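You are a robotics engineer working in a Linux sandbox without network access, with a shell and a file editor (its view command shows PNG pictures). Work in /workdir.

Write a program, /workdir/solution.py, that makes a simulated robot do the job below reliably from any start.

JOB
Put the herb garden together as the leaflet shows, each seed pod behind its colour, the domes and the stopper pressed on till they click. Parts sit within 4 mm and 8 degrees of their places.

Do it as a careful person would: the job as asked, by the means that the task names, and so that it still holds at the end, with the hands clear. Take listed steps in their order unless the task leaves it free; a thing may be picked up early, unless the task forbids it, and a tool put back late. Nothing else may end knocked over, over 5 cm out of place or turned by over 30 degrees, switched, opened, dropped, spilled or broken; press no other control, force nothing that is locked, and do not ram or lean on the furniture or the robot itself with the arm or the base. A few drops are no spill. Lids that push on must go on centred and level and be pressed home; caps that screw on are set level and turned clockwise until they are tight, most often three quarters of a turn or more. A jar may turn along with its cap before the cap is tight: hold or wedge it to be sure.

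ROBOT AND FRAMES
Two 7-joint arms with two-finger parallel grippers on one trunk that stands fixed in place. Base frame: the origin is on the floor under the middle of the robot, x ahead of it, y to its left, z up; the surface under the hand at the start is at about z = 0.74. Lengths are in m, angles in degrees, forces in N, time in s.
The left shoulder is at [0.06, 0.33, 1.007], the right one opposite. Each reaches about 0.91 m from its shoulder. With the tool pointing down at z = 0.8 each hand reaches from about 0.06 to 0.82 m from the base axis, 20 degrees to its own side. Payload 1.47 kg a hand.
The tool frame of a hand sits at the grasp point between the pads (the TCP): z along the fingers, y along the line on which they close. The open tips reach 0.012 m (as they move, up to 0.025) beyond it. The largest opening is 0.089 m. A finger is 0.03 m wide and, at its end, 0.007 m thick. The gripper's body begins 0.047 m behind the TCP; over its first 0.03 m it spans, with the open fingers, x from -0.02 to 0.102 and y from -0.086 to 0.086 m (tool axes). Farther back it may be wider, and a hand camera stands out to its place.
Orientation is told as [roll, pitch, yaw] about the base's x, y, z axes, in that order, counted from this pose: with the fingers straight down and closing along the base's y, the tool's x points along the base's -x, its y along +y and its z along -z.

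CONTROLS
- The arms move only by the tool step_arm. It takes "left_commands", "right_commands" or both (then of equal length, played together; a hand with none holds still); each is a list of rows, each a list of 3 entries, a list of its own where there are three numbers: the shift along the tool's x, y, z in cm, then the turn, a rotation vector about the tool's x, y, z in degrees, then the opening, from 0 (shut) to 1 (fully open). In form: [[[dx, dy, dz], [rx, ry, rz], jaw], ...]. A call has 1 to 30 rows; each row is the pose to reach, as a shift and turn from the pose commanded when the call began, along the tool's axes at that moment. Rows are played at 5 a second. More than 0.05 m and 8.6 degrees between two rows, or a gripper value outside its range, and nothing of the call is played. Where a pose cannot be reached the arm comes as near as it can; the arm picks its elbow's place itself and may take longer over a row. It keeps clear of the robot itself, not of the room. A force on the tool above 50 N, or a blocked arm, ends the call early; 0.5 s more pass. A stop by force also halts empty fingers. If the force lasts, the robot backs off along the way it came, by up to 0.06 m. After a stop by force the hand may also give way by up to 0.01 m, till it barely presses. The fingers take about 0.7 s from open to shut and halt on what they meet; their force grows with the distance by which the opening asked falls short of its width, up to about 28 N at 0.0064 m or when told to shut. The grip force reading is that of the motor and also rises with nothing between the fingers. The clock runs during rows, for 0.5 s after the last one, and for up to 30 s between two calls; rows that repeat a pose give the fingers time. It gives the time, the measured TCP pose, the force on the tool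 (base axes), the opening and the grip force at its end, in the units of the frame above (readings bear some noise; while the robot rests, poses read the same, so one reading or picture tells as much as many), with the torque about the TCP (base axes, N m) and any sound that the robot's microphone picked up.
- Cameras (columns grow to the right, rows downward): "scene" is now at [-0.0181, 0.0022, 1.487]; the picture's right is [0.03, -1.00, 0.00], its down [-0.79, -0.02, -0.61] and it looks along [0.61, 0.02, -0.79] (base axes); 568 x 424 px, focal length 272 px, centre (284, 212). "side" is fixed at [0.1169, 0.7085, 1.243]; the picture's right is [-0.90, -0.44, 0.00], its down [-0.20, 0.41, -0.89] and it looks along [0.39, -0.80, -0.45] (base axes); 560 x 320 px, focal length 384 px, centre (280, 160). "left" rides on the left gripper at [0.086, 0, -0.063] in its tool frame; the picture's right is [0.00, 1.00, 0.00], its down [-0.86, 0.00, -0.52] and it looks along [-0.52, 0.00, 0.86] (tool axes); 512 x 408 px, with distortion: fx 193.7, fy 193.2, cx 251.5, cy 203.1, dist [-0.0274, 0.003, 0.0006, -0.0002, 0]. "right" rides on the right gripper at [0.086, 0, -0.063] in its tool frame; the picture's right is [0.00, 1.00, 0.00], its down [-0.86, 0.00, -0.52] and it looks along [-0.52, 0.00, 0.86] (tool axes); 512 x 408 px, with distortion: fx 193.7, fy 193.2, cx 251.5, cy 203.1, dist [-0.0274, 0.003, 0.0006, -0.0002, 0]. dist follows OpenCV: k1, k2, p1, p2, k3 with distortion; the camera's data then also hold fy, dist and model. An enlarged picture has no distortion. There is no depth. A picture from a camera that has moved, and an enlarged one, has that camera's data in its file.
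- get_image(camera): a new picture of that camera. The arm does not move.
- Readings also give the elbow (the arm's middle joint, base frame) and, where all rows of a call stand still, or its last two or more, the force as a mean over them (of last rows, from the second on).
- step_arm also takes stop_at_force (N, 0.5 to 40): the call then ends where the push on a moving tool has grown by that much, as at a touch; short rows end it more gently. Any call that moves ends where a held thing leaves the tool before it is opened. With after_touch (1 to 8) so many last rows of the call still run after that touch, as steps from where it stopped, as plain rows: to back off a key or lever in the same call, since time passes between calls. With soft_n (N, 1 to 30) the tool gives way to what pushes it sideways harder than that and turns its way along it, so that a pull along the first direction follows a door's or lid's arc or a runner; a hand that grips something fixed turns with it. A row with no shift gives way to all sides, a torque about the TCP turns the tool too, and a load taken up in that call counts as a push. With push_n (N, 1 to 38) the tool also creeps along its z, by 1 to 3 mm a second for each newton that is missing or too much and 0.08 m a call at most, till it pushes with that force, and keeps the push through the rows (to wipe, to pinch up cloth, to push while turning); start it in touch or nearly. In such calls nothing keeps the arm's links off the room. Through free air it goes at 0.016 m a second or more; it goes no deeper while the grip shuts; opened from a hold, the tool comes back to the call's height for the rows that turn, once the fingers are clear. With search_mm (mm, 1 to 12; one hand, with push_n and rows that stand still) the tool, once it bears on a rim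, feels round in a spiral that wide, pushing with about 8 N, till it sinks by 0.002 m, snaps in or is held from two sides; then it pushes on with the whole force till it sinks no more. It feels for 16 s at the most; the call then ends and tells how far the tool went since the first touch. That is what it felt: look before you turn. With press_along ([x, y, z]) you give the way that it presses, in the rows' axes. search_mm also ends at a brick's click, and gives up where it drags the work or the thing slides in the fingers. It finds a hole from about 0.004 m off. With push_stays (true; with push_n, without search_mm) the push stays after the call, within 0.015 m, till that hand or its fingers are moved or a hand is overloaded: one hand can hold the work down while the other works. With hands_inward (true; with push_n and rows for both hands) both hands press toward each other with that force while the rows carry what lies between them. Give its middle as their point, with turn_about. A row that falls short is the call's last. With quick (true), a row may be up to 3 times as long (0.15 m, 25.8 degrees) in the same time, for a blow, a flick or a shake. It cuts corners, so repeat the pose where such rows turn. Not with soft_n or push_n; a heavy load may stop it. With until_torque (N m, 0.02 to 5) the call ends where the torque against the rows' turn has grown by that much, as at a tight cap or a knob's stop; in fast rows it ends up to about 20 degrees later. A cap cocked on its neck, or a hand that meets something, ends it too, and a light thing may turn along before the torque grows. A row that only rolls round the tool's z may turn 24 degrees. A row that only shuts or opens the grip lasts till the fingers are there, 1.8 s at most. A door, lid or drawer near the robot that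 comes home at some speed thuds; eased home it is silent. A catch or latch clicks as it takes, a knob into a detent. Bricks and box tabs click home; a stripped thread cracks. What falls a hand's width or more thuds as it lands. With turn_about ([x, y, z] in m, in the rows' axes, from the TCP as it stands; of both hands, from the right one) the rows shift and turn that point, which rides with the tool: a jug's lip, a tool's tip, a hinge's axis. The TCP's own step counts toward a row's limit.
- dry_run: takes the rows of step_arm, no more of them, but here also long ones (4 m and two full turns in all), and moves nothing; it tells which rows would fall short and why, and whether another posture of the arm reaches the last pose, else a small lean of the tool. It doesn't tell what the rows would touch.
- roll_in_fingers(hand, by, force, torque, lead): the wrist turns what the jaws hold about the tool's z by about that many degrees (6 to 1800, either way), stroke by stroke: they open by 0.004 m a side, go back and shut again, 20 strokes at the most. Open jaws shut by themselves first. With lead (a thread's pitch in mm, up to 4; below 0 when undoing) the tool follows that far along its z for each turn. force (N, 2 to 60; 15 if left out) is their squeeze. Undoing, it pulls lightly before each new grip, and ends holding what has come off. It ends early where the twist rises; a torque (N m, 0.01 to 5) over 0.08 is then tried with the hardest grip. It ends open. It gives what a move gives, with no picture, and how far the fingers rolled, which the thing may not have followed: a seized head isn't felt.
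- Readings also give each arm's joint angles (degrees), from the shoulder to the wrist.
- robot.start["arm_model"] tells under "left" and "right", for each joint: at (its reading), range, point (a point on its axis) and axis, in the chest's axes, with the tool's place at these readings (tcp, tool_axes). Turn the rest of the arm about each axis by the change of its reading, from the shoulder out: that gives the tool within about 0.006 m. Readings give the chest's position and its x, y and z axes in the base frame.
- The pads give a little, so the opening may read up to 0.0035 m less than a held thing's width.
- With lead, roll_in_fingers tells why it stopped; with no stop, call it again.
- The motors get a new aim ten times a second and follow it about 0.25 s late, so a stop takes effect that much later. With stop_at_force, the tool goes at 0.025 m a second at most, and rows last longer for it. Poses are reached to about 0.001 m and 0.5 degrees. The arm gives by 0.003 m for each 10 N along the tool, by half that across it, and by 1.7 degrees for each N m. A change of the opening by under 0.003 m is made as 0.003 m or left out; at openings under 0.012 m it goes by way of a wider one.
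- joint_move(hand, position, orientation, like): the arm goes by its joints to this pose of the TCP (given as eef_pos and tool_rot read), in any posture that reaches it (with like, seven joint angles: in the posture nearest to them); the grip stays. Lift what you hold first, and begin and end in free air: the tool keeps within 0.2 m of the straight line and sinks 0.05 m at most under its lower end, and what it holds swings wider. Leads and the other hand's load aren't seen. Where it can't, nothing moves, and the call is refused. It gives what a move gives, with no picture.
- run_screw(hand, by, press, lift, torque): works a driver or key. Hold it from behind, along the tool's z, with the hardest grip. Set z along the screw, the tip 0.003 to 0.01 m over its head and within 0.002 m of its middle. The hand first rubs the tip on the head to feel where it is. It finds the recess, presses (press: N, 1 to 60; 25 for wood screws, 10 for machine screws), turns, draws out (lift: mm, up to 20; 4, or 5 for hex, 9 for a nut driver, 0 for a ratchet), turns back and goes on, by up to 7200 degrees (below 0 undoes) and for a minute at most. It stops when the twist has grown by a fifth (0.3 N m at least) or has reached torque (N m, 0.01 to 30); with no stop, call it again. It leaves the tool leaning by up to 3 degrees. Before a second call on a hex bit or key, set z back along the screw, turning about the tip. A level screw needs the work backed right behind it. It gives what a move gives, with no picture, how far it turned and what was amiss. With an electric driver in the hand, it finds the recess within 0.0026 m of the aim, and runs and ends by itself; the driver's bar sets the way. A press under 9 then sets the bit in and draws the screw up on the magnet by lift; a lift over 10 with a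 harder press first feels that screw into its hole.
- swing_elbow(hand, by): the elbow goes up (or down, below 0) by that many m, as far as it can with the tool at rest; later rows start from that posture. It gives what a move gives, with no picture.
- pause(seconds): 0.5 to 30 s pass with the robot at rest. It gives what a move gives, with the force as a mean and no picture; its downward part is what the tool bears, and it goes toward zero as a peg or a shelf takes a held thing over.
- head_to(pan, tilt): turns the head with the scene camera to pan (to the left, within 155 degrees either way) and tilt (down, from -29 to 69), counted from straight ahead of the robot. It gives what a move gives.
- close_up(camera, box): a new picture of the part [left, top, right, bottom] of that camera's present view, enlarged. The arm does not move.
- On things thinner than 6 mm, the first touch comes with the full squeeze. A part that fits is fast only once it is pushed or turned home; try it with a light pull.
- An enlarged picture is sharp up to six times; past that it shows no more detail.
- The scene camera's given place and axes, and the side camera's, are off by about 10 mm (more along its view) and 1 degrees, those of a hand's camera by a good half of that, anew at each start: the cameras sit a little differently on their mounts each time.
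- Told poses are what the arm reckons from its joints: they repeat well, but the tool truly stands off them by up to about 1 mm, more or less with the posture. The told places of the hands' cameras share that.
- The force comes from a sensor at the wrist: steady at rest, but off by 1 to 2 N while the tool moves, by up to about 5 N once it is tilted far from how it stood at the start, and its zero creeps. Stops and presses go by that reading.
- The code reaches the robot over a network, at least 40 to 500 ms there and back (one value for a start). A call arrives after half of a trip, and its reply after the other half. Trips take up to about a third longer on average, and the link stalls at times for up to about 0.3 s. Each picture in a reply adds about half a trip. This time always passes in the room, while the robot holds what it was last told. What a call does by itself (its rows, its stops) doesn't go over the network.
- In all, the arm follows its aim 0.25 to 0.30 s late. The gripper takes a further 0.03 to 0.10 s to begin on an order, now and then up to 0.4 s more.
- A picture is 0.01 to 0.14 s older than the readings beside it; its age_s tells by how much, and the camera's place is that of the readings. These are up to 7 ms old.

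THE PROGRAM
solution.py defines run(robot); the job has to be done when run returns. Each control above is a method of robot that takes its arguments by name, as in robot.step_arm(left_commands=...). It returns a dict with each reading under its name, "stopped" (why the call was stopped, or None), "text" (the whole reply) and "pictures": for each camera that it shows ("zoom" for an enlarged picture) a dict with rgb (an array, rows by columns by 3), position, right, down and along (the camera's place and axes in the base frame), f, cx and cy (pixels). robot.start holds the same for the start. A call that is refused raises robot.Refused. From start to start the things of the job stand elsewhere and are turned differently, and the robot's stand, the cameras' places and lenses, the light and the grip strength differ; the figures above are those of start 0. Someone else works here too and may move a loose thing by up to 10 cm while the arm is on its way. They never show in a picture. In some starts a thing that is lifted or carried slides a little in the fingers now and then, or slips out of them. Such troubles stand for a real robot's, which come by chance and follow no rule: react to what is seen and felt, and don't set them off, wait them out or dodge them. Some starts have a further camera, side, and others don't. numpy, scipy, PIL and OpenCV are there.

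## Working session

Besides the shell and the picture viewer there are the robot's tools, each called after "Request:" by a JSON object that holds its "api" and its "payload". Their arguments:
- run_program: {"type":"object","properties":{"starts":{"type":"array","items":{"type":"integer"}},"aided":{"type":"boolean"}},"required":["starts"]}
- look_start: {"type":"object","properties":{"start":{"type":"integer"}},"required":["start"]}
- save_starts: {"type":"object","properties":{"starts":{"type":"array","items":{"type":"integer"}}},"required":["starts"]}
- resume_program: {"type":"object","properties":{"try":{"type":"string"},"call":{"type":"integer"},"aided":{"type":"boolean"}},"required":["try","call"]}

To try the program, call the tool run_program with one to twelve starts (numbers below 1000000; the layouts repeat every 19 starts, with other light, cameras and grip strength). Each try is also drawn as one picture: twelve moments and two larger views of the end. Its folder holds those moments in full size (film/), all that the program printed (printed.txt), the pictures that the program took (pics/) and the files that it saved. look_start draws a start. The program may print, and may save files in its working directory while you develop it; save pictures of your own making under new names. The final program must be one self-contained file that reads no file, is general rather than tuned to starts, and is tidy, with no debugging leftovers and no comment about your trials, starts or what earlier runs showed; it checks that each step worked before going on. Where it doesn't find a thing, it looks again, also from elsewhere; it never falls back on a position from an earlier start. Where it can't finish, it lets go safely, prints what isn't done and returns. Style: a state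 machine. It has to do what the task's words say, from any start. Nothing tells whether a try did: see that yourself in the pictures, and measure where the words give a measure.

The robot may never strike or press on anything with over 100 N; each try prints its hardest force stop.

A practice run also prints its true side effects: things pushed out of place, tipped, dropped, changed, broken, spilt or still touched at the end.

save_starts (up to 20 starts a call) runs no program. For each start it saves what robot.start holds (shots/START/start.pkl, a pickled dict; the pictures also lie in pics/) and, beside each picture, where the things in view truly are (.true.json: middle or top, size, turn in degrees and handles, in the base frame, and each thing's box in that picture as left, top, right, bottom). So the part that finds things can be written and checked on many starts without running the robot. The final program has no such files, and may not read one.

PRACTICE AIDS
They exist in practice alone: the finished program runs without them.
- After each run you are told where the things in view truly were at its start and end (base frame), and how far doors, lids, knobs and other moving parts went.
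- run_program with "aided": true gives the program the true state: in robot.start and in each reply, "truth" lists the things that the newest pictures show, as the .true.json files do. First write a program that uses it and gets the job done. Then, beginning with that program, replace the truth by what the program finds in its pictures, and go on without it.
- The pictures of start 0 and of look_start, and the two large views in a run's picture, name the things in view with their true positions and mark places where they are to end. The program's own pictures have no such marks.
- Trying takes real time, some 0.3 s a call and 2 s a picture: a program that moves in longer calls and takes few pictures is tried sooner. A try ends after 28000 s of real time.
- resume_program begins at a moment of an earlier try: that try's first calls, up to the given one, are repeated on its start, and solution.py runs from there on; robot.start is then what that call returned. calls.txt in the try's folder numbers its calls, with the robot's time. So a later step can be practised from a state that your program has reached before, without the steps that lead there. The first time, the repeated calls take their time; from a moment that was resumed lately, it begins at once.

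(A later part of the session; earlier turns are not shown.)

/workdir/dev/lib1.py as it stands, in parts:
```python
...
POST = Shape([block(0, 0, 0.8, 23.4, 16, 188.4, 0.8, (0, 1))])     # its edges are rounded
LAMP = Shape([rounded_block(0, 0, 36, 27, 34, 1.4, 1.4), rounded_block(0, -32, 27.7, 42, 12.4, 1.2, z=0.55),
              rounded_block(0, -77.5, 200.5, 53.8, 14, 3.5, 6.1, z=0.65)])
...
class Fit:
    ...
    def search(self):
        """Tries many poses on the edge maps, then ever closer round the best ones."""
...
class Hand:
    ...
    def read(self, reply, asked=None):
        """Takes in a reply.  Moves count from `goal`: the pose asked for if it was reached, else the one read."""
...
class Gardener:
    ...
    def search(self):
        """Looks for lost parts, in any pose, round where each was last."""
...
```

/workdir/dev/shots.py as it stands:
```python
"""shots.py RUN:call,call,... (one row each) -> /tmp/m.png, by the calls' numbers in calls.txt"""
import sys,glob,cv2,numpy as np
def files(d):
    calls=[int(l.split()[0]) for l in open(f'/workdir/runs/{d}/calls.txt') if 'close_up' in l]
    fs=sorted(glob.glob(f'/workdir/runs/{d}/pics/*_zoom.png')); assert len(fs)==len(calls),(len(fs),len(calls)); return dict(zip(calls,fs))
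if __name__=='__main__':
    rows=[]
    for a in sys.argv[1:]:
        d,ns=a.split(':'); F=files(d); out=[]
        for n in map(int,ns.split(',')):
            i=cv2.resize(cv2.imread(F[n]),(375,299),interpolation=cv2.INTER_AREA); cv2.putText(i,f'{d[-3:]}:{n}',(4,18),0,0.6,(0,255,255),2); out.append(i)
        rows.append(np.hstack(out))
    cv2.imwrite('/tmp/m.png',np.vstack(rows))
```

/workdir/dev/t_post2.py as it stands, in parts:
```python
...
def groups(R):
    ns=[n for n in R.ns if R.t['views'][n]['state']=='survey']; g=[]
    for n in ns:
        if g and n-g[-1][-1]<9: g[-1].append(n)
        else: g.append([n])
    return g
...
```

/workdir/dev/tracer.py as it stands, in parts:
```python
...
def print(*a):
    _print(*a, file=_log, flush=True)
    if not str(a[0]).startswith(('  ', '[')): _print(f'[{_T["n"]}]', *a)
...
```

Request:
{"api": "run_program", "payload": {"starts": [131,132,133,134,135,136,137,146]}}

```text
start 131: the program ran to its end; ended at 630 s after 422 calls; force stops 0; side effects: none; picture: runs/043_start131/film.png
truly, at the start (base frame, m): herb garden tank middle [0.528, 0.089, 0.775], turned 2.0 degrees; filter cartridge middle [0.643, 0.46, 0.77], turned -91.0 degrees; grow deck middle [0.529, 0.33, 0.76], turned -1.0 degrees; net basket middle [0.416, 0.465, 0.766], turned -91.0 degrees; basil seed pod middle [0.41, -0.255, 0.772], turned -90.0 degrees; net basket middle [0.492, 0.463, 0.766], turned -91.0 degrees; chive seed pod middle [0.41, -0.13, 0.772], turned -90.0 degrees; net basket middle [0.568, 0.462, 0.766], turned -91.0 degrees; thyme seed pod middle [0.41, -0.192, 0.772], turned -90.0 degrees; lamp post middle [0.532, -0.337, 0.752], turned -90.0 degrees; grow lamp middle [0.562, -0.246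, 0.761], turned 180.0 degrees; sprouting dome middle [0.654, -0.127, 0.761], turned -90.0 degrees; sprouting dome middle [0.587, -0.114, 0.761], turned -148.0 degrees; sprouting dome middle [0.487, -0.127, 0.761], turned -90.0 degrees; filler stopper middle [0.48, -0.283, 0.755], turned -90.0 degrees; brown parts tray middle [0.532, -0.225, 0.747], turned -90.0 degrees
truly, at the end (base frame, m): herb garden tank middle [0.531, 0.093, 0.775], turned 3.0 degrees; filter cartridge middle [0.493, 0.099, 0.773], turned -164.0 degrees; grow deck middle [0.531, 0.079, 0.818], turned 3.0 degrees; net basket middle [0.607, 0.072, 0.804], turned -134.0 degrees; basil seed pod middle [0.455, 0.065, 0.814], turned -57.0 degrees; net basket middle [0.53, 0.068, 0.804], turned -149.0 degrees; chive seed pod middle [0.53, 0.068, 0.814], turned -88.0 degrees; net basket middle [0.455, 0.065, 0.804], turned -163.0 degrees; thyme seed pod middle [0.607, 0.072, 0.814], turned -54.0 degrees; lamp post middle [0.528, 0.151, 0.865], turned -177.0 degrees; grow lamp middle [0.53, 0.105, 0.948], turned 3.0 degrees; sprouting dome middle [0.607, 0.072, 0.834], turned -102.0 degrees; sprouting dome middle [0.53, 0.068, 0.834], turned -70.0 degrees; sprouting dome middle [0.455, 0.065, 0.834], turned -73.0 degrees; filler stopper middle [0.641, 0.115, 0.817], turned -118.0 degrees; brown parts tray middle [0.53, 0.385, 0.747], turned -91.0 degrees
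The herb garden is put together.

start 132: the program ran to its end; ended at 695 s after 435 calls; force stops 0; side effects: none; picture: runs/043_start132/film.png
truly, at the start (base frame, m): herb garden tank middle [0.52, 0.058, 0.775], turned -1.0 degrees; filter cartridge middle [0.649, 0.422, 0.77], turned -91.0 degrees; grow deck middle [0.535, 0.291, 0.76], turned -1.0 degrees; net basket middle [0.422, 0.425, 0.766], turned -91.0 degrees; basil seed pod middle [0.41, -0.255, 0.772], turned -90.0 degrees; net basket middle [0.498, 0.424, 0.766], turned -91.0 degrees; chive seed pod middle [0.41, -0.13, 0.772], turned -90.0 degrees; net basket middle [0.574, 0.423, 0.766], turned -91.0 degrees; thyme seed pod middle [0.41, -0.192, 0.772], turned -90.0 degrees; lamp post middle [0.532, -0.337, 0.752], turned -90.0 degrees; grow lamp middle [0.562, -0.246, 0.761], turned 180.0 degrees; sprouting dome middle [0.654, -0.127, 0.761], turned -90.0 degrees; sprouting dome middle [0.582, -0.114, 0.761], turned -45.0 degrees; sprouting dome middle [0.487, -0.127, 0.761], turned -90.0 degrees; filler stopper middle [0.48, -0.283, 0.755], turned -90.0 degrees; brown parts tray middle [0.536, 0.346, 0.747], turned -91.0 degrees
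truly, at the end (base frame, m): herb garden tank middle [0.529, 0.059, 0.775], turned 0.0 degrees; filter cartridge middle [0.492, 0.067, 0.773], turned -169.0 degrees; grow deck middle [0.528, 0.045, 0.818], turned -1.0 degrees; net basket middle [0.602, 0.034, 0.804], turned -136.0 degrees; basil seed pod middle [0.453, 0.037, 0.814], turned -61.0 degrees; net basket middle [0.528, 0.036, 0.804], turned -165.0 degrees; chive seed pod middle [0.528, 0.036, 0.814], turned -74.0 degrees; net basket middle [0.452, 0.037, 0.804], turned -166.0 degrees; thyme seed pod middle [0.602, 0.034, 0.814], turned -63.0 degrees; lamp post middle [0.529, 0.118, 0.865], turned 180.0 degrees; grow lamp middle [0.529, 0.071, 0.948], turned 0.0 degrees; sprouting dome middle [0.528, 0.036, 0.834], turned -45.0 degrees; sprouting dome middle [0.602, 0.034, 0.834], turned -32.0 degrees; sprouting dome middle [0.452, 0.037, 0.834], turned -75.0 degrees; filler stopper middle [0.64, 0.075, 0.817], turned -122.0 degrees; brown parts tray middle [0.536, 0.346, 0.747], turned -91.0 degrees
The herb garden is put together.

start 133: the program ran to its end; ended at 885 s after 490 calls; force stops 0; side effects: none; picture: runs/043_start133/film.png
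truly, at the start (base frame, m): herb garden tank middle [0.582, -0.07, 0.775], turned -90.0 degrees; filter cartridge middle [0.623, 0.33, 0.77], turned -87.0 degrees; grow deck middle [0.519, 0.191, 0.76], turned 3.0 degrees; net basket middle [0.396, 0.317, 0.766], turned -87.0 degrees; basil seed pod middle [0.388, -0.4, 0.772], turned -91.0 degrees; net basket middle [0.472, 0.321, 0.766], turned -87.0 degrees; chive seed pod middle [0.389, -0.275, 0.772], turned -91.0 degrees; net basket middle [0.548, 0.326, 0.766], turned -87.0 degrees; thyme seed pod middle [0.388, -0.337, 0.772], turned -91.0 degrees; lamp post middle [0.509, -0.484, 0.752], turned -91.0 degrees; grow lamp middle [0.54, -0.393, 0.761], turned 179.0 degrees; sprouting dome middle [0.633, -0.275, 0.761], turned -91.0 degrees; sprouting dome middle [0.556, -0.274, 0.761], turned -91.0 degrees; sprouting dome middle [0.466, -0.273, 0.761], turned -91.0 degrees; filler stopper middle [0.457, -0.429, 0.755], turned -91.0 degrees; brown parts tray middle [0.516, 0.246, 0.747], turned -87.0 degrees
truly, at the end (base frame, m): herb garden tank middle [0.588, -0.069, 0.775], turned -89.0 degrees; filter cartridge middle [0.597, -0.032, 0.773], turned 105.0 degrees; grow deck middle [0.574, -0.069, 0.818], turned -89.0 degrees; net basket middle [0.565, -0.144, 0.804], turned -26.0 degrees; basil seed pod middle [0.563, 0.006, 0.814], turned -26.0 degrees; net basket middle [0.564, -0.07, 0.804], turned -58.0 degrees; chive seed pod middle [0.564, -0.07, 0.814], turned -75.0 degrees; net basket middle [0.563, 0.006, 0.804], turned -115.0 degrees; thyme seed pod middle [0.565, -0.144, 0.814], turned -63.0 degrees; lamp post middle [0.647, -0.069, 0.865], turned 91.0 degrees; grow lamp middle [0.601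, -0.071, 0.948], turned -89.0 degrees; sprouting dome middle [0.564, -0.07, 0.834], turned -60.0 degrees; sprouting dome middle [0.565, -0.144, 0.834], turned -75.0 degrees; sprouting dome middle [0.563, 0.006, 0.834], turned -60.0 degrees; filler stopper middle [0.606, -0.181, 0.817], turned -60.0 degrees; brown parts tray middle [0.51, -0.372, 0.747], turned -91.0 degrees
filter: the part sits askew
basil basket: the part is not where it was
post: the part is not between the fingers
The herb garden is put together.

start 134: the program ran to its end; ended at 824 s after 434 calls; force stops 0; side effects: none; picture: runs/043_start134/film.png
truly, at the start (base frame, m): herb garden tank middle [0.504, 0.152, 0.775], turned 22.0 degrees; filter cartridge middle [0.649, 0.527, 0.77], turned -88.0 degrees; grow deck middle [0.541, 0.39, 0.76], turned 2.0 degrees; net basket middle [0.422, 0.519, 0.766], turned -88.0 degrees; basil seed pod middle [0.411, -0.224, 0.772], turned -85.0 degrees; net basket middle [0.498, 0.522, 0.766], turned -88.0 degrees; chive seed pod middle [0.4, -0.099, 0.772], turned -85.0 degrees; net basket middle [0.574, 0.524, 0.766], turned -88.0 degrees; thyme seed pod middle [0.406, -0.161, 0.772], turned -85.0 degrees; lamp post middle [0.54, -0.294, 0.752], turned -85.0 degrees; grow lamp middle [0.562, -0.201, 0.761], turned -175.0 degrees; sprouting dome middle [0.643, -0.074, 0.761], turned -85.0 degrees; sprouting dome middle [0.566, -0.081, 0.761], turned -85.0 degrees; sprouting dome middle [0.476, -0.089, 0.761], turned -85.0 degrees; filler stopper middle [0.483, -0.245, 0.755], turned -85.0 degrees; brown parts tray middle [0.53, -0.183, 0.747], turned -85.0 degrees
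truly, at the end (base frame, m): herb garden tank middle [0.51, 0.152, 0.775], turned 22.0 degrees; filter cartridge middle [0.473, 0.146, 0.773], turned -156.0 degrees; grow deck middle [0.515, 0.14, 0.818], turned 23.0 degrees; net basket middle [0.449, 0.102, 0.804], turned -158.0 degrees; basil seed pod middle [0.45, 0.101, 0.814], turned -63.0 degrees; net basket middle [0.518, 0.131, 0.804], turned -141.0 degrees; chive seed pod middle [0.517, 0.13, 0.814], turned -60.0 degrees; net basket middle [0.587, 0.159, 0.804], turned -77.0 degrees; thyme seed pod middle [0.586, 0.159, 0.814], turned -43.0 degrees; lamp post middle [0.488, 0.207, 0.865], turned -158.0 degrees; grow lamp middle [0.506, 0.164, 0.948], turned 22.0 degrees; sprouting dome middle [0.587, 0.159, 0.834], turned -62.0 degrees; sprouting dome middle [0.518, 0.131, 0.834], turned -62.0 degrees; sprouting dome middle [0.449, 0.102, 0.834], turned -78.0 degrees; filler stopper middle [0.606, 0.212, 0.817], turned 43.0 degrees; brown parts tray middle [0.539, 0.445, 0.747], turned -88.0 degrees
deck: the part does not go in
The herb garden is put together.

start 135: the program ran to its end; ended at 631 s after 426 calls; force stops 0; side effects: none; picture: runs/043_start135/film.png
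truly, at the start (base frame, m): herb garden tank middle [0.529, 0.105, 0.775], turned 166.0 degrees; filter cartridge middle [0.632, 0.459, 0.77], turned -94.0 degrees; grow deck middle [0.511, 0.334, 0.76], turned -4.0 degrees; net basket middle [0.406, 0.475, 0.766], turned -94.0 degrees; basil seed pod middle [0.41, -0.255, 0.772], turned -90.0 degrees; net basket middle [0.482, 0.47, 0.766], turned -94.0 degrees; chive seed pod middle [0.41, -0.13, 0.772], turned -90.0 degrees; net basket middle [0.558, 0.464, 0.766], turned -94.0 degrees; thyme seed pod middle [0.41, -0.192, 0.772], turned -90.0 degrees; lamp post middle [0.531, -0.337, 0.752], turned -90.0 degrees; grow lamp middle [0.562, -0.246, 0.761], turned 180.0 degrees; sprouting dome middle [0.654, -0.127, 0.761], turned -90.0 degrees; sprouting dome middle [0.577, -0.127, 0.761], turned -90.0 degrees; sprouting dome middle [0.499, -0.138, 0.761], turned -22.0 degrees; filler stopper middle [0.479, -0.283, 0.755], turned -90.0 degrees; brown parts tray middle [0.515, 0.389, 0.747], turned -94.0 degrees
truly, at the end (base frame, m): herb garden tank middle [0.535, 0.101, 0.775], turned 166.0 degrees; filter cartridge middle [0.571, 0.083, 0.774], turned -169.0 degrees; grow deck middle [0.538, 0.114, 0.818], turned 166.0 degrees; net basket middle [0.468, 0.14, 0.804], turned -139.0 degrees; basil seed pod middle [0.612, 0.106, 0.814], turned -44.0 degrees; net basket middle [0.54, 0.123, 0.804], turned -168.0 degrees; chive seed pod middle [0.539, 0.122, 0.814], turned -58.0 degrees; net basket middle [0.613, 0.105, 0.804], turned -105.0 degrees; thyme seed pod middle [0.467, 0.14, 0.814], turned -60.0 degrees; lamp post middle [0.521, 0.044, 0.865], turned 166.0 degrees; grow lamp middle [0.532,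 0.089, 0.948], turned 166.0 degrees; sprouting dome middle [0.468, 0.14, 0.834], turned -59.0 degrees; sprouting dome middle [0.54, 0.123, 0.834], turned -59.0 degrees; sprouting dome middle [0.613, 0.105, 0.834], turned 10.0 degrees; filler stopper middle [0.422, 0.11, 0.817], turned -120.0 degrees; brown parts tray middle [0.515, 0.389, 0.747], turned -94.0 degrees
The herb garden is put together.

start 136: the program ran to its end; ended at 657 s after 437 calls; force stops 0; side effects: none; picture: runs/043_start136/film.png
truly, at the start (base frame, m): herb garden tank middle [0.513, 0.099, 0.775], turned 178.0 degrees; filter cartridge middle [0.653, 0.459, 0.77], turned -92.0 degrees; grow deck middle [0.536, 0.331, 0.76], turned -2.0 degrees; net basket middle [0.426, 0.468, 0.766], turned -92.0 degrees; basil seed pod middle [0.418, -0.25, 0.772], turned -82.0 degrees; net basket middle [0.502, 0.465, 0.766], turned -92.0 degrees; chive seed pod middle [0.4, -0.126, 0.772], turned -82.0 degrees; net basket middle [0.578, 0.462, 0.766], turned -92.0 degrees; thyme seed pod middle [0.409, -0.188, 0.772], turned -82.0 degrees; lamp post middle [0.551, -0.313, 0.752], turned -82.0 degrees; grow lamp middle [0.567, -0.219, 0.761], turned -172.0 degrees; sprouting dome middle [0.641, -0.088, 0.761], turned -82.0 degrees; sprouting dome middle [0.565, -0.099, 0.761], turned -82.0 degrees; sprouting dome middle [0.461, -0.107, 0.761], turned -167.0 degrees; filler stopper middle [0.491, -0.268, 0.755], turned -82.0 degrees; brown parts tray middle [0.535, -0.203, 0.747], turned -82.0 degrees
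truly, at the end (base frame, m): herb garden tank middle [0.523, 0.098, 0.775], turned 176.0 degrees; filter cartridge middle [0.561, 0.087, 0.773], turned -97.0 degrees; grow deck middle [0.525, 0.111, 0.818], turned 177.0 degrees; net basket middle [0.524, 0.12, 0.804], turned -155.0 degrees; basil seed pod middle [0.6, 0.115, 0.814], turned -40.0 degrees; net basket middle [0.45, 0.124, 0.804], turned -138.0 degrees; chive seed pod middle [0.524, 0.12, 0.814], turned -84.0 degrees; net basket middle [0.599, 0.116, 0.804], turned -94.0 degrees; thyme seed pod middle [0.45, 0.124, 0.814], turned -55.0 degrees; lamp post middle [0.52, 0.039, 0.865], turned 176.0 degrees; grow lamp middle [0.523, 0.085, 0.948], turned 176.0 degrees; sprouting dome middle [0.45, 0.124, 0.834], turned -54.0 degrees; sprouting dome middle [0.524, 0.12, 0.834], turned -69.0 degrees; sprouting dome middle [0.599, 0.116, 0.834], turned -140.0 degrees; filler stopper middle [0.411, 0.086, 0.817], turned -99.0 degrees; brown parts tray middle [0.538, 0.386, 0.747], turned -92.0 degrees
The herb garden is put together.

start 137: the program ran to its end; ended at 779 s after 443 calls; force stops 0; side effects: none; picture: runs/043_start137/film.png
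truly, at the start (base frame, m): herb garden tank middle [0.55, 0.078, 0.775], turned -3.0 degrees; filter cartridge middle [0.667, 0.444, 0.77], turned -89.0 degrees; grow deck middle [0.558, 0.308, 0.76], turned 1.0 degrees; net basket middle [0.44, 0.439, 0.766], turned -89.0 degrees; basil seed pod middle [0.434, -0.293, 0.772], turned -90.0 degrees; net basket middle [0.516, 0.441, 0.766], turned -89.0 degrees; chive seed pod middle [0.433, -0.168, 0.772], turned -90.0 degrees; net basket middle [0.592, 0.442, 0.766], turned -89.0 degrees; thyme seed pod middle [0.433, -0.23, 0.772], turned -90.0 degrees; lamp post middle [0.556, -0.374, 0.752], turned -90.0 degrees; grow lamp middle [0.586, -0.282, 0.761], turned -180.0 degrees; sprouting dome middle [0.677, -0.163, 0.761], turned -90.0 degrees; sprouting dome middle [0.6, -0.163, 0.761], turned -90.0 degrees; sprouting dome middle [0.521, -0.153, 0.761], turned 39.0 degrees; filler stopper middle [0.504, -0.32, 0.755], turned -90.0 degrees; brown parts tray middle [0.556, -0.262, 0.747], turned -90.0 degrees
truly, at the end (base frame, m): herb garden tank middle [0.558, 0.08, 0.775], turned -2.0 degrees; filter cartridge middle [0.522, 0.089, 0.773], turned -90.0 degrees; grow deck middle [0.557, 0.066, 0.818], turned -2.0 degrees; net basket middle [0.482, 0.058, 0.804], turned 178.0 degrees; basil seed pod middle [0.482, 0.059, 0.814], turned -92.0 degrees; net basket middle [0.556, 0.056, 0.804], turned -167.0 degrees; chive seed pod middle [0.556, 0.057, 0.814], turned -77.0 degrees; net basket middle [0.631, 0.054, 0.804], turned -107.0 degrees; thyme seed pod middle [0.632, 0.053, 0.814], turned -106.0 degrees; lamp post middle [0.56, 0.139, 0.865], turned 178.0 degrees; grow lamp middle [0.56, 0.092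, 0.948], turned -2.0 degrees; sprouting dome middle [0.631, 0.054, 0.834], turned -61.0 degrees; sprouting dome middle [0.556, 0.056, 0.834], turned -61.0 degrees; sprouting dome middle [0.482, 0.058, 0.834], turned 66.0 degrees; filler stopper middle [0.67, 0.094, 0.817], turned -123.0 degrees; brown parts tray middle [0.557, 0.363, 0.747], turned -89.0 degrees
filter: the fingers met something on their way down
The herb garden is put together.

start 146: the program ran to its end; ended at 1131 s after 696 calls; force stops 0; side effects: none; picture: runs/043_start146/film.png
truly, at the start (base frame, m): herb garden tank middle [0.523, -0.053, 0.775], turned 35.0 degrees; filter cartridge middle [0.648, 0.331, 0.77], turned -89.0 degrees; grow deck middle [0.537, 0.197, 0.76], turned 1.0 degrees; net basket middle [0.421, 0.329, 0.766], turned -89.0 degrees; basil seed pod middle [0.401, -0.403, 0.772], turned -88.0 degrees; net basket middle [0.497, 0.329, 0.766], turned -89.0 degrees; chive seed pod middle [0.396, -0.278, 0.772], turned -88.0 degrees; net basket middle [0.573, 0.33, 0.766], turned -89.0 degrees; thyme seed pod middle [0.398, -0.34, 0.772], turned -88.0 degrees; lamp post middle [0.526, -0.48, 0.752], turned -88.0 degrees; grow lamp middle [0.552, -0.388, 0.761], turned -178.0 degrees; sprouting dome middle [0.64, -0.265, 0.761], turned -88.0 degrees; sprouting dome middle [0.563, -0.268, 0.761], turned -88.0 degrees; sprouting dome middle [0.473, -0.272, 0.761], turned -88.0 degrees; filler stopper middle [0.472, -0.428, 0.755], turned -88.0 degrees; brown parts tray middle [0.537, 0.252, 0.747], turned -89.0 degrees
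truly, at the end (base frame, m): herb garden tank middle [0.528, -0.049, 0.775], turned 34.0 degrees; filter cartridge middle [0.493, -0.064, 0.773], turned -145.0 degrees; grow deck middle [0.535, -0.06, 0.818], turned 34.0 degrees; net basket middle [0.602, -0.026, 0.804], turned -131.0 degrees; basil seed pod middle [0.479, -0.111, 0.814], turned -53.0 degrees; net basket middle [0.479, -0.111, 0.804], turned -134.0 degrees; chive seed pod middle [0.54, -0.069, 0.814], turned -69.0 degrees; net basket middle [0.54, -0.069, 0.804], turned -134.0 degrees; thyme seed pod middle [0.602, -0.026, 0.814], turned -54.0 degrees; lamp post middle [0.495, 0.0, 0.865], turned 34.0 degrees; grow lamp middle [0.521, -0.039, 0.948], turned 34.0 degrees; sprouting dome middle [0.602, -0.026, 0.834], turned -84.0 degrees; sprouting dome middle [0.54, -0.069, 0.834], turned -68.0 degrees; sprouting dome middle [0.479, -0.111, 0.834], turned -70.0 degrees; filler stopper middle [0.61, 0.028, 0.817], turned -86.0 degrees; brown parts tray middle [0.521, -0.368, 0.747], turned -88.0 degrees
deck: the part slipped out of the fingers
deck: the part slipped out of the fingers
basil basket: the part is not where it was
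lamp: the part does not go in
lamp: the part does not go in
lamp: the part does not go in
lamp: the part does not go in
lamp: the part does not go in
lamp: the part does not go in
lamp: the part does not go in
lamp: the part sits askew
The herb garden is put together.
```

```bash
cd /workdir/dev; cat > /tmp/j43.txt <<'E'
131;531 93 775 3;493 99 773;531 79 818 3;607 72 804;455 65 814;530 68 804;530 68 814;455 65 804;607 72 814;528 151 865 -177;530 105 948 3;607 72 834;530 68 834;455 65 834;641 115 817
132;529 59 775 0;492 67 773;528 45 818 -1;602 34 804;453 37 814;528 36 804;528 36 814;452 37 804;602 34 814;529 118 865 180;529 71 948 0;528 36 834;602 34 834;452 37 834;640 75 817
133;588 -69 775 -89;597 -32 773;574 -69 818 -89;565 -144 804;563 6 814;564 -70 804;564 -70 814;563 6 804;565 -144 814;647 -69 865 91;601 -71 948 -89;564 -70 834;565 -144 834;563 6 834;606 -181 817
134;510 152 775 22;473 146 773;515 140 818 23;449 102 804;450 101 814;518 131 804;517 130 814;587 159 804;586 159 814;488 207 865 -158;506 164 948 22;587 159 834;518 131 834;449 102 834;606 212 817
135;535 101 775 166;571 83 774;538 114 818 166;468 140 804;612 106 814;540 123 804;539 122 814;613 105 804;467 140 814;521 44 865 166;532 89 948 166;468 140 834;540 123 834;613 105 834;422 110 817
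136;523 98 775 176;561 87 773;525 111 818 177;524 120 804;600 115 814;450 124 804;524 120 814;599 116 804;450 124 814;520 39 865 176;523 85 948 176;450 124 834;524 120 834;599 116 834;411 86 817
137;558 80 775 -2;522 89 773;557 66 818 -2;482 58 804;482 59 814;556 56 804;556 57 814;631 54 804;632 53 814;560 139 865 178;560 92 948 -2;631 54 834;556 56 834;482 58 834;670 94 817
146;528 -49 775 34;493 -64 773;535 -60 818 34;602 -26 804;479 -111 814;479 -111 804;540 -69 814;540 -69 804;602 -26 814;495 0 865 34;521 -39 948 34;602 -26 834;540 -69 834;479 -111 834;610 28 817
E
python3 judge.py /tmp/j43.txt
awk '{k=substr($4,1,1); if($4=="close_up") printf "[%s] ",$1; else if ($1<200||$1>530) printf "%s",k}' ../runs/043_start146/calls.txt
```

```text
131 worst chive [-2.3 -1.2  0. ] 2.6 mm lamp [-0.4 -1.8  0. ] yaws [0.0, 0.0, 0.0]
132 worst basket0 [-2.   1.7  0. ] 2.6 mm lamp [ 0.  -1.8  0. ] yaws [-1.0, 0.0, 0.0]
133 worst lamp [ 2.2 -0.8  0. ] 2.4 mm lamp [ 2.2 -0.8  0. ] yaws [0.0, 0.0, 0.0]
134 worst thyme [-1.9  1.7  0. ] 2.6 mm lamp [ 0.8 -1.2  0. ] yaws [1.0, 0.0, 0.0]
135 worst chive [1.2 2.4 0. ] 2.6 mm lamp [ 0.  -1.4  0. ] yaws [0.0, 0.0, 0.0]
136 worst thyme [-0.4  2.9  0. ] 2.9 mm lamp [-0.9 -0.8  0. ] yaws [1.0, 0.0, 0.0]
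137 worst lamp [ 1.6 -1.7  0. ] 2.3 mm lamp [ 1.6 -1.7  0. ] yaws [0.0, 0.0, 0.0]
146 worst filter [ 0.1 -1.7  0. ] 1.7 mm lamp [-0.2 -1.6  0. ] yaws [0.0, 0.0, 0.0]
jsjs[5] js[8] js[11] js[14] js[17] js[20] js[23] jsjs[28] js[31] js[34] js[37] js[40] js[43] js[46] js[49] js[52] jsjs[57] js[60] js[63] ss[66] ssssjs[73] ss[76] s[78] ssssss[85] sssssss[93] js[96] ss[99] ssssssjs[108] js[111] jsjs[116] js[119] jsjs[124] js[127] js[130] js[133] js[136] js[139] ss[142] ssssssjs[151] js[154] js[157] js[160] jsjs[165] js[168] js[171] js[174] jsjs[179] js[182] js[185] js[188] js[191] js[194] ss[197] ss[205] [208] [210] [217] [220] [223] [228] [231] [236] [239] [244] [247] [252] [255] [260] [263] [270] [273] [278] [281] [284] [291] [294] [296] [301] [304] [307] [314] [317] [322] [327] [330] [337] [340] [345] [348] [351] [358] [361] [366] [369] [372] [379] [382] [387] [390] [393] [400] [403] [410] [413] [416] [423] [426] [433] [441] [444] [447] [454] [457] [464] [467] [470] [477] [480] [487] [495] [499] [502] [510] [515] [518] [520] [525] [529] s[532] ssssjs[539] ss[542] s[544] s[546] sssssssjs[556] ss[559] s[561] s[563] sssssssjs[573] ss[576] s[578] s[580] sssssssjs[590] ss[593] s[595] s[597] ssssssssssjs[610] ss[613] s[615] sssssssjs[625] ss[628] s[630] sssssssjs[640] ss[643] s[645] sssssssjs[655] ss[658] s[660] ssssssssssss[673] js[676] ss[679] ssssjs[686] ss[689] ssss[694] js
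```

```bash
cd /workdir/dev; python3 shots.py 042_start127:372,375,396,399 >/dev/null; python3 shots.py 043_start146:96,99,108,139 043_start146:142,151,194,197 043_start146:529,532,539,546 043_start146:563,660,673,689 && echo made; sed -n '99,106p;142,149p;546,554p' ../runs/043_start146/calls.txt | tr '\n' '|'
```

```text
made
99 180.7 s close_up|100 182.4 s step_arm|101 184.1 s step_arm|102 185.1 s step_arm|103 186.0 s step_arm|104 187.3 s step_arm|105 188.9 s step_arm|106 191.2 s joint_move|142 279.3 s close_up|143 281.4 s step_arm|144 283.1 s step_arm|145 284.2 s step_arm|146 285.5 s step_arm|147 287.0 s step_arm|148 288.6 s step_arm|149 290.8 s joint_move|546 923.2 s close_up|547 925.0 s step_arm|548 927.1 s step_arm|549 929.8 s step_arm|550 932.1 s step_arm|551 933.7 s step_arm|552 935.0 s step_arm|553 936.1 s step_arm|554 937.1 s joint_move|
```

View /tmp/m.png

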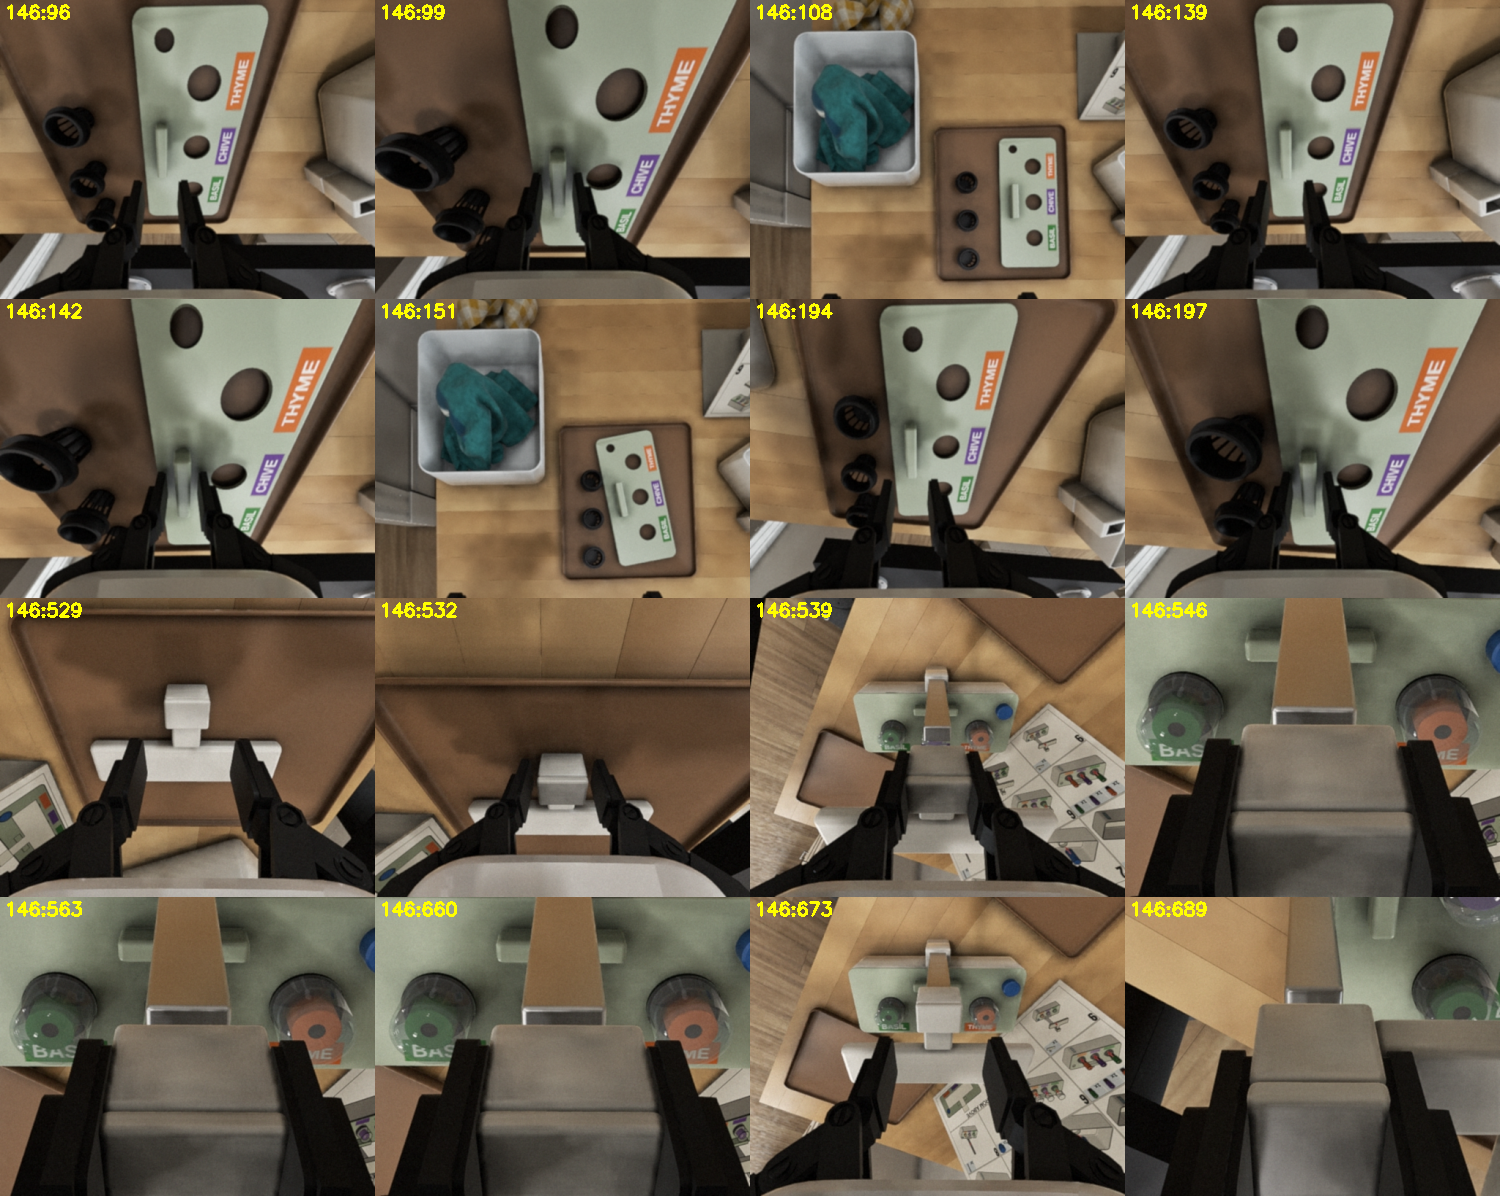

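```bash
cd /workdir/runs; python3 - <<'E'
import glob,re
for d in sorted(glob.glob('03[6-9]_*')+glob.glob('04[01]_*')):
    s=open(d+'/log.txt').read()
    for blk in s.split('  == ')[1:]:
        if not blk.startswith('lamp'): continue
        w=re.search(r'width (\S+)',blk)
        if not w: continue
        n=int(d.split('start')[1]); pl=re.search(r'place heading (\S+) lean (\S+)',blk)
        low=[round(float(x)-7,1) for x in re.findall(r'insert   lower \w+ -> (\S+)',blk)]
        ck=re.findall(r'check    LAMP    \S+ \S+ d\[(.*)\]',blk)
        post=re.findall(r'align    POST    \S+ \S+ d\[(.*)\]',blk)
        f=lambda t:' '.join('%.1f'%float(x) for x in t.split())
        print(d[:3],n,'L%d'%(n%19),'w',w.group(1),pl.groups() if pl else None,'low',low,'| post',f(post[-1]) if post else '','| ck',f(ck[0]) if ck else '')
E
```

```text
036 39 L1 w 26.8 ('-158', '-20') low [-0.9] | post 0.5 -0.7 -0.4 0.0 -0.4 -0.1 | ck 0.3 -2.8 -0.4 2.4 0.6 0.6
036 46 L8 w 26.8 ('-8', '0') low [-0.1] | post 0.5 -0.6 -0.0 0.1 0.1 -0.0 | ck -0.0 2.4 -1.2 -1.6 0.7 1.0
036 49 L11 w 26.7 ('-39', '-0') low [14.3, 13.1, -0.7] | post -0.2 -1.3 -0.0 0.3 0.0 -0.0 | ck 0.8 0.9 -0.2 -1.7 2.1 0.3
036 51 L13 w 35.9 ('124', '1') low [-0.3] | post -0.8 1.4 0.3 -0.0 -0.0 -0.1 | ck 0.8 -2.8 -0.6 1.4 0.2 0.4
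036 52 L14 w 26.9 ('18', '20') low [-1.0] | post 1.2 -0.2 -0.0 0.1 0.3 -0.0 | ck -1.4 2.2 -0.6 -2.2 -0.5 0.3
036 53 L15 w 26.7 ('-163', '-10') low [-0.2] | post -0.8 -1.7 -0.3 0.1 -0.1 -0.2 | ck 0.1 -1.7 0.3 2.3 0.3 0.2
036 57 L0 w 26.8 ('91', '10') low [0.0] | post 0.0 0.4 -0.0 0.0 0.1 0.0 | ck -2.9 -0.2 -0.3 -0.5 -2.3 0.4
036 67 L10 w 35.9 ('99', '1') low [4.0] | post 1.7 0.8 0.1 0.4 0.3 -0.2 | ck -0.6 -2.0 0.2 1.2 0.2 0.6
037 55 L17 w 26.8 ('-177', '-20') low [-0.3] | post 0.5 -1.4 -0.5 0.1 -0.1 0.0 | ck -0.4 -2.3 -0.6 2.1 0.0 -0.1
037 59 L2 w 26.8 ('-14', '-0') low [0.1] | post 1.4 0.0 -0.0 -0.0 0.2 0.0 | ck 0.0 1.2 -0.2 -2.0 0.4 -0.3
037 60 L3 w 26.8 ('-2', '0') low [-0.7] | post -0.1 -0.1 0.0 -0.1 0.2 -0.0 | ck -0.0 1.9 -0.3 -1.9 0.3 0.0
037 62 L5 w 36.1 ('54', '10') low [-0.8] | post 1.7 0.3 -0.0 -0.2 0.2 -0.1 | ck -1.8 -2.5 -0.5 1.6 -1.1 0.2
037 63 L6 w 26.7 ('169', '-0') low [0.3] | post -0.1 -0.7 -0.0 0.1 -0.1 0.0 | ck -0.4 -2.1 -0.7 1.9 -0.6 0.0
037 64 L7 w 27.2 ('-2', '0') low [-0.4] | post 1.2 0.3 -0.0 0.0 0.1 0.0 | ck -0.4 1.8 -0.5 -2.1 0.4 -0.0
037 66 L9 w 36.0 ('75', '18') low [22.5, 7.3, -1.9] | post 0.5 1.1 -0.0 -0.6 0.2 0.1 | ck -1.6 -1.8 -0.7 2.4 -0.6 0.5
038 74 L17 w 26.9 None low [] | post  | ck 
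038 74 L17 w 36.0 ('93', '0') low [-0.8] | post -0.6 0.7 0.4 0.5 -0.1 0.1 | ck 0.0 -2.5 -0.2 1.5 -0.2 0.1
038 78 L2 w 26.8 None low [] | post  | ck 
038 78 L2 w 26.8 ('-14', '-0') low [-0.6] | post 0.4 -1.0 0.0 -0.1 -0.1 -0.0 | ck 0.2 0.9 -0.3 -2.2 0.8 -0.1
038 81 L5 w 36.0 None low [] | post  | ck 
038 81 L5 w 36.0 ('52', '11') low [-1.3] | post 1.4 0.5 0.0 0.1 -0.0 -0.0 | ck -2.0 -1.8 -0.3 1.4 -1.2 -0.1
038 83 L7 w 27.2 None low [] | post  | ck 
038 83 L7 w 36.0 ('-92', '1') low [-0.4] | post 0.7 -2.0 0.6 0.2 0.0 -0.1 | ck 0.0 2.4 -1.4 -1.6 -0.0 0.3
038 85 L9 w 36.0 ('74', '21') low [0.3] | post -0.4 0.7 -0.0 -0.7 0.3 0.0 | ck -1.4 -1.8 -0.3 2.4 -0.7 -0.1
039 100 L5 w 36.0 ('53', '10') low [0.0] | post 0.5 1.3 0.0 0.0 -0.0 0.0 | ck -2.1 -1.9 0.1 1.0 -1.1 0.2
039 101 L6 w 26.9 ('169', '0') low [0.2] | post 0.7 0.9 -0.0 -0.1 -0.1 -0.0 | ck -0.7 -2.3 -0.3 2.1 -0.4 0.1
039 102 L7 w 27.3 ('-2', '0') low [-0.8] | post 0.5 -0.6 -0.0 -0.1 0.3 -0.0 | ck 0.4 1.5 -0.5 -2.0 0.1 0.0
039 103 L8 w 26.9 ('-7', '0') low [0.2] | post -0.5 -0.6 0.0 0.1 0.1 -0.0 | ck -0.7 1.8 -0.6 -1.7 0.4 -0.2
039 104 L9 w 36.0 ('74', '18') low [2.0] | post 0.4 2.6 -0.0 -0.2 -0.1 0.0 | ck -1.0 -3.6 1.4 1.7 -0.3 0.3
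039 105 L10 w 36.1 ('99', '1') low [0.6] | post 0.3 0.4 -0.3 0.1 0.2 -0.0 | ck 0.0 -3.7 -0.3 1.5 0.0 0.2
039 106 L11 w 26.7 ('-39', '0') low [-0.7] | post 0.0 -0.7 -0.0 0.2 0.1 -0.0 | ck 0.7 1.4 -0.8 -1.6 1.6 0.0
039 107 L12 w 26.7 ('-171', '0') low [26.9, 27.2, 0.0] | post 2.6 -0.8 -0.0 0.1 0.3 0.0 | ck -0.1 -2.6 -1.1 1.9 0.5 0.2
040 108 L13 w 36.0 ('124', '1') low [5.7, 3.1] | post -0.9 0.6 1.9 0.8 0.4 0.2 | ck 1.4 -2.2 3.2 0.9 0.4 0.6
040 108 L13 w 27.2 ('34', '0') low [-1.2] | post -0.4 0.6 0.5 0.1 -0.2 0.0 | ck 0.5 -1.6 -0.3 1.5 1.9 0.5
040 109 L14 w 26.9 ('18', '20') low [0.6] | post 1.3 -0.2 -0.1 0.6 -0.8 -0.1 | ck -1.5 1.9 0.1 -2.2 0.1 0.1
040 111 L16 w 27.3 ('5', '0') low [-1.4] | post 1.3 -1.2 0.3 0.0 0.2 -0.1 | ck 0.1 2.2 -1.0 -2.2 0.2 0.4
040 112 L17 w 27.2 ('-177', '-20') low [-0.4] | post 0.9 0.3 -0.3 -0.1 0.0 0.1 | ck -0.6 -2.7 -0.5 2.0 -0.1 0.0
040 113 L18 w 27.3 ('180', '-10') low [-0.6] | post -0.2 0.8 -0.0 -0.0 0.1 -0.1 | ck -0.2 -2.6 -0.9 2.0 -0.3 0.3
040 114 L0 w 26.8 ('91', '10') low [0.3] | post -0.4 -0.1 0.1 -0.0 0.0 -0.0 | ck -2.3 0.0 0.1 -0.5 -2.1 0.0
040 115 L1 w 26.8 ('-158', '-20') low [-0.4] | post -1.6 0.3 -0.0 0.2 0.1 0.1 | ck 0.8 -2.1 -0.6 1.7 0.5 -0.1
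041 110 L15 w 26.9 ('-163', '-10') low [26.2, 1.0] | post 1.6 0.4 -1.0 0.1 -0.5 -0.0 | ck 0.1 -2.4 -0.0 1.7 0.5 -0.1
041 116 L2 w 26.9 ('-14', '0') low [-0.7] | post 0.1 -0.4 0.1 -0.0 0.2 0.1 | ck 0.5 1.8 -0.6 -2.1 0.8 -0.3
041 117 L3 w 27.2 ('-4', '0') low [-0.8] | post 0.9 -0.8 0.6 -0.3 -0.1 0.1 | ck 0.6 2.0 -0.2 -2.3 0.7 -0.2
041 118 L4 w 27.3 ('178', '-20') low [-0.2] | post 0.6 0.7 -0.5 0.1 -0.3 0.3 | ck -0.3 -2.5 -0.5 1.8 -0.2 0.0
041 119 L5 w 36.0 ('53', '10') low [2.9] | post -0.2 0.7 1.3 0.2 -0.4 0.0 | ck -1.6 -1.3 -1.0 1.6 -0.7 0.6
041 120 L6 w 27.1 ('169', '0') low [-0.5] | post -0.8 -0.7 0.9 0.2 0.7 0.1 | ck -0.1 -2.5 -0.5 2.1 -1.1 0.1
041 121 L7 w 26.7 ('-3', '-0') low [-0.9] | post 0.4 -0.7 0.6 0.2 0.0 0.3 | ck 0.0 2.1 -0.9 -2.1 0.4 -0.3
041 122 L8 w 26.9 ('-7', '-0') low [0.1] | post -1.1 -0.8 0.2 0.2 -0.1 0.1 | ck -0.1 1.4 -0.2 -2.1 0.3 -0.4
```

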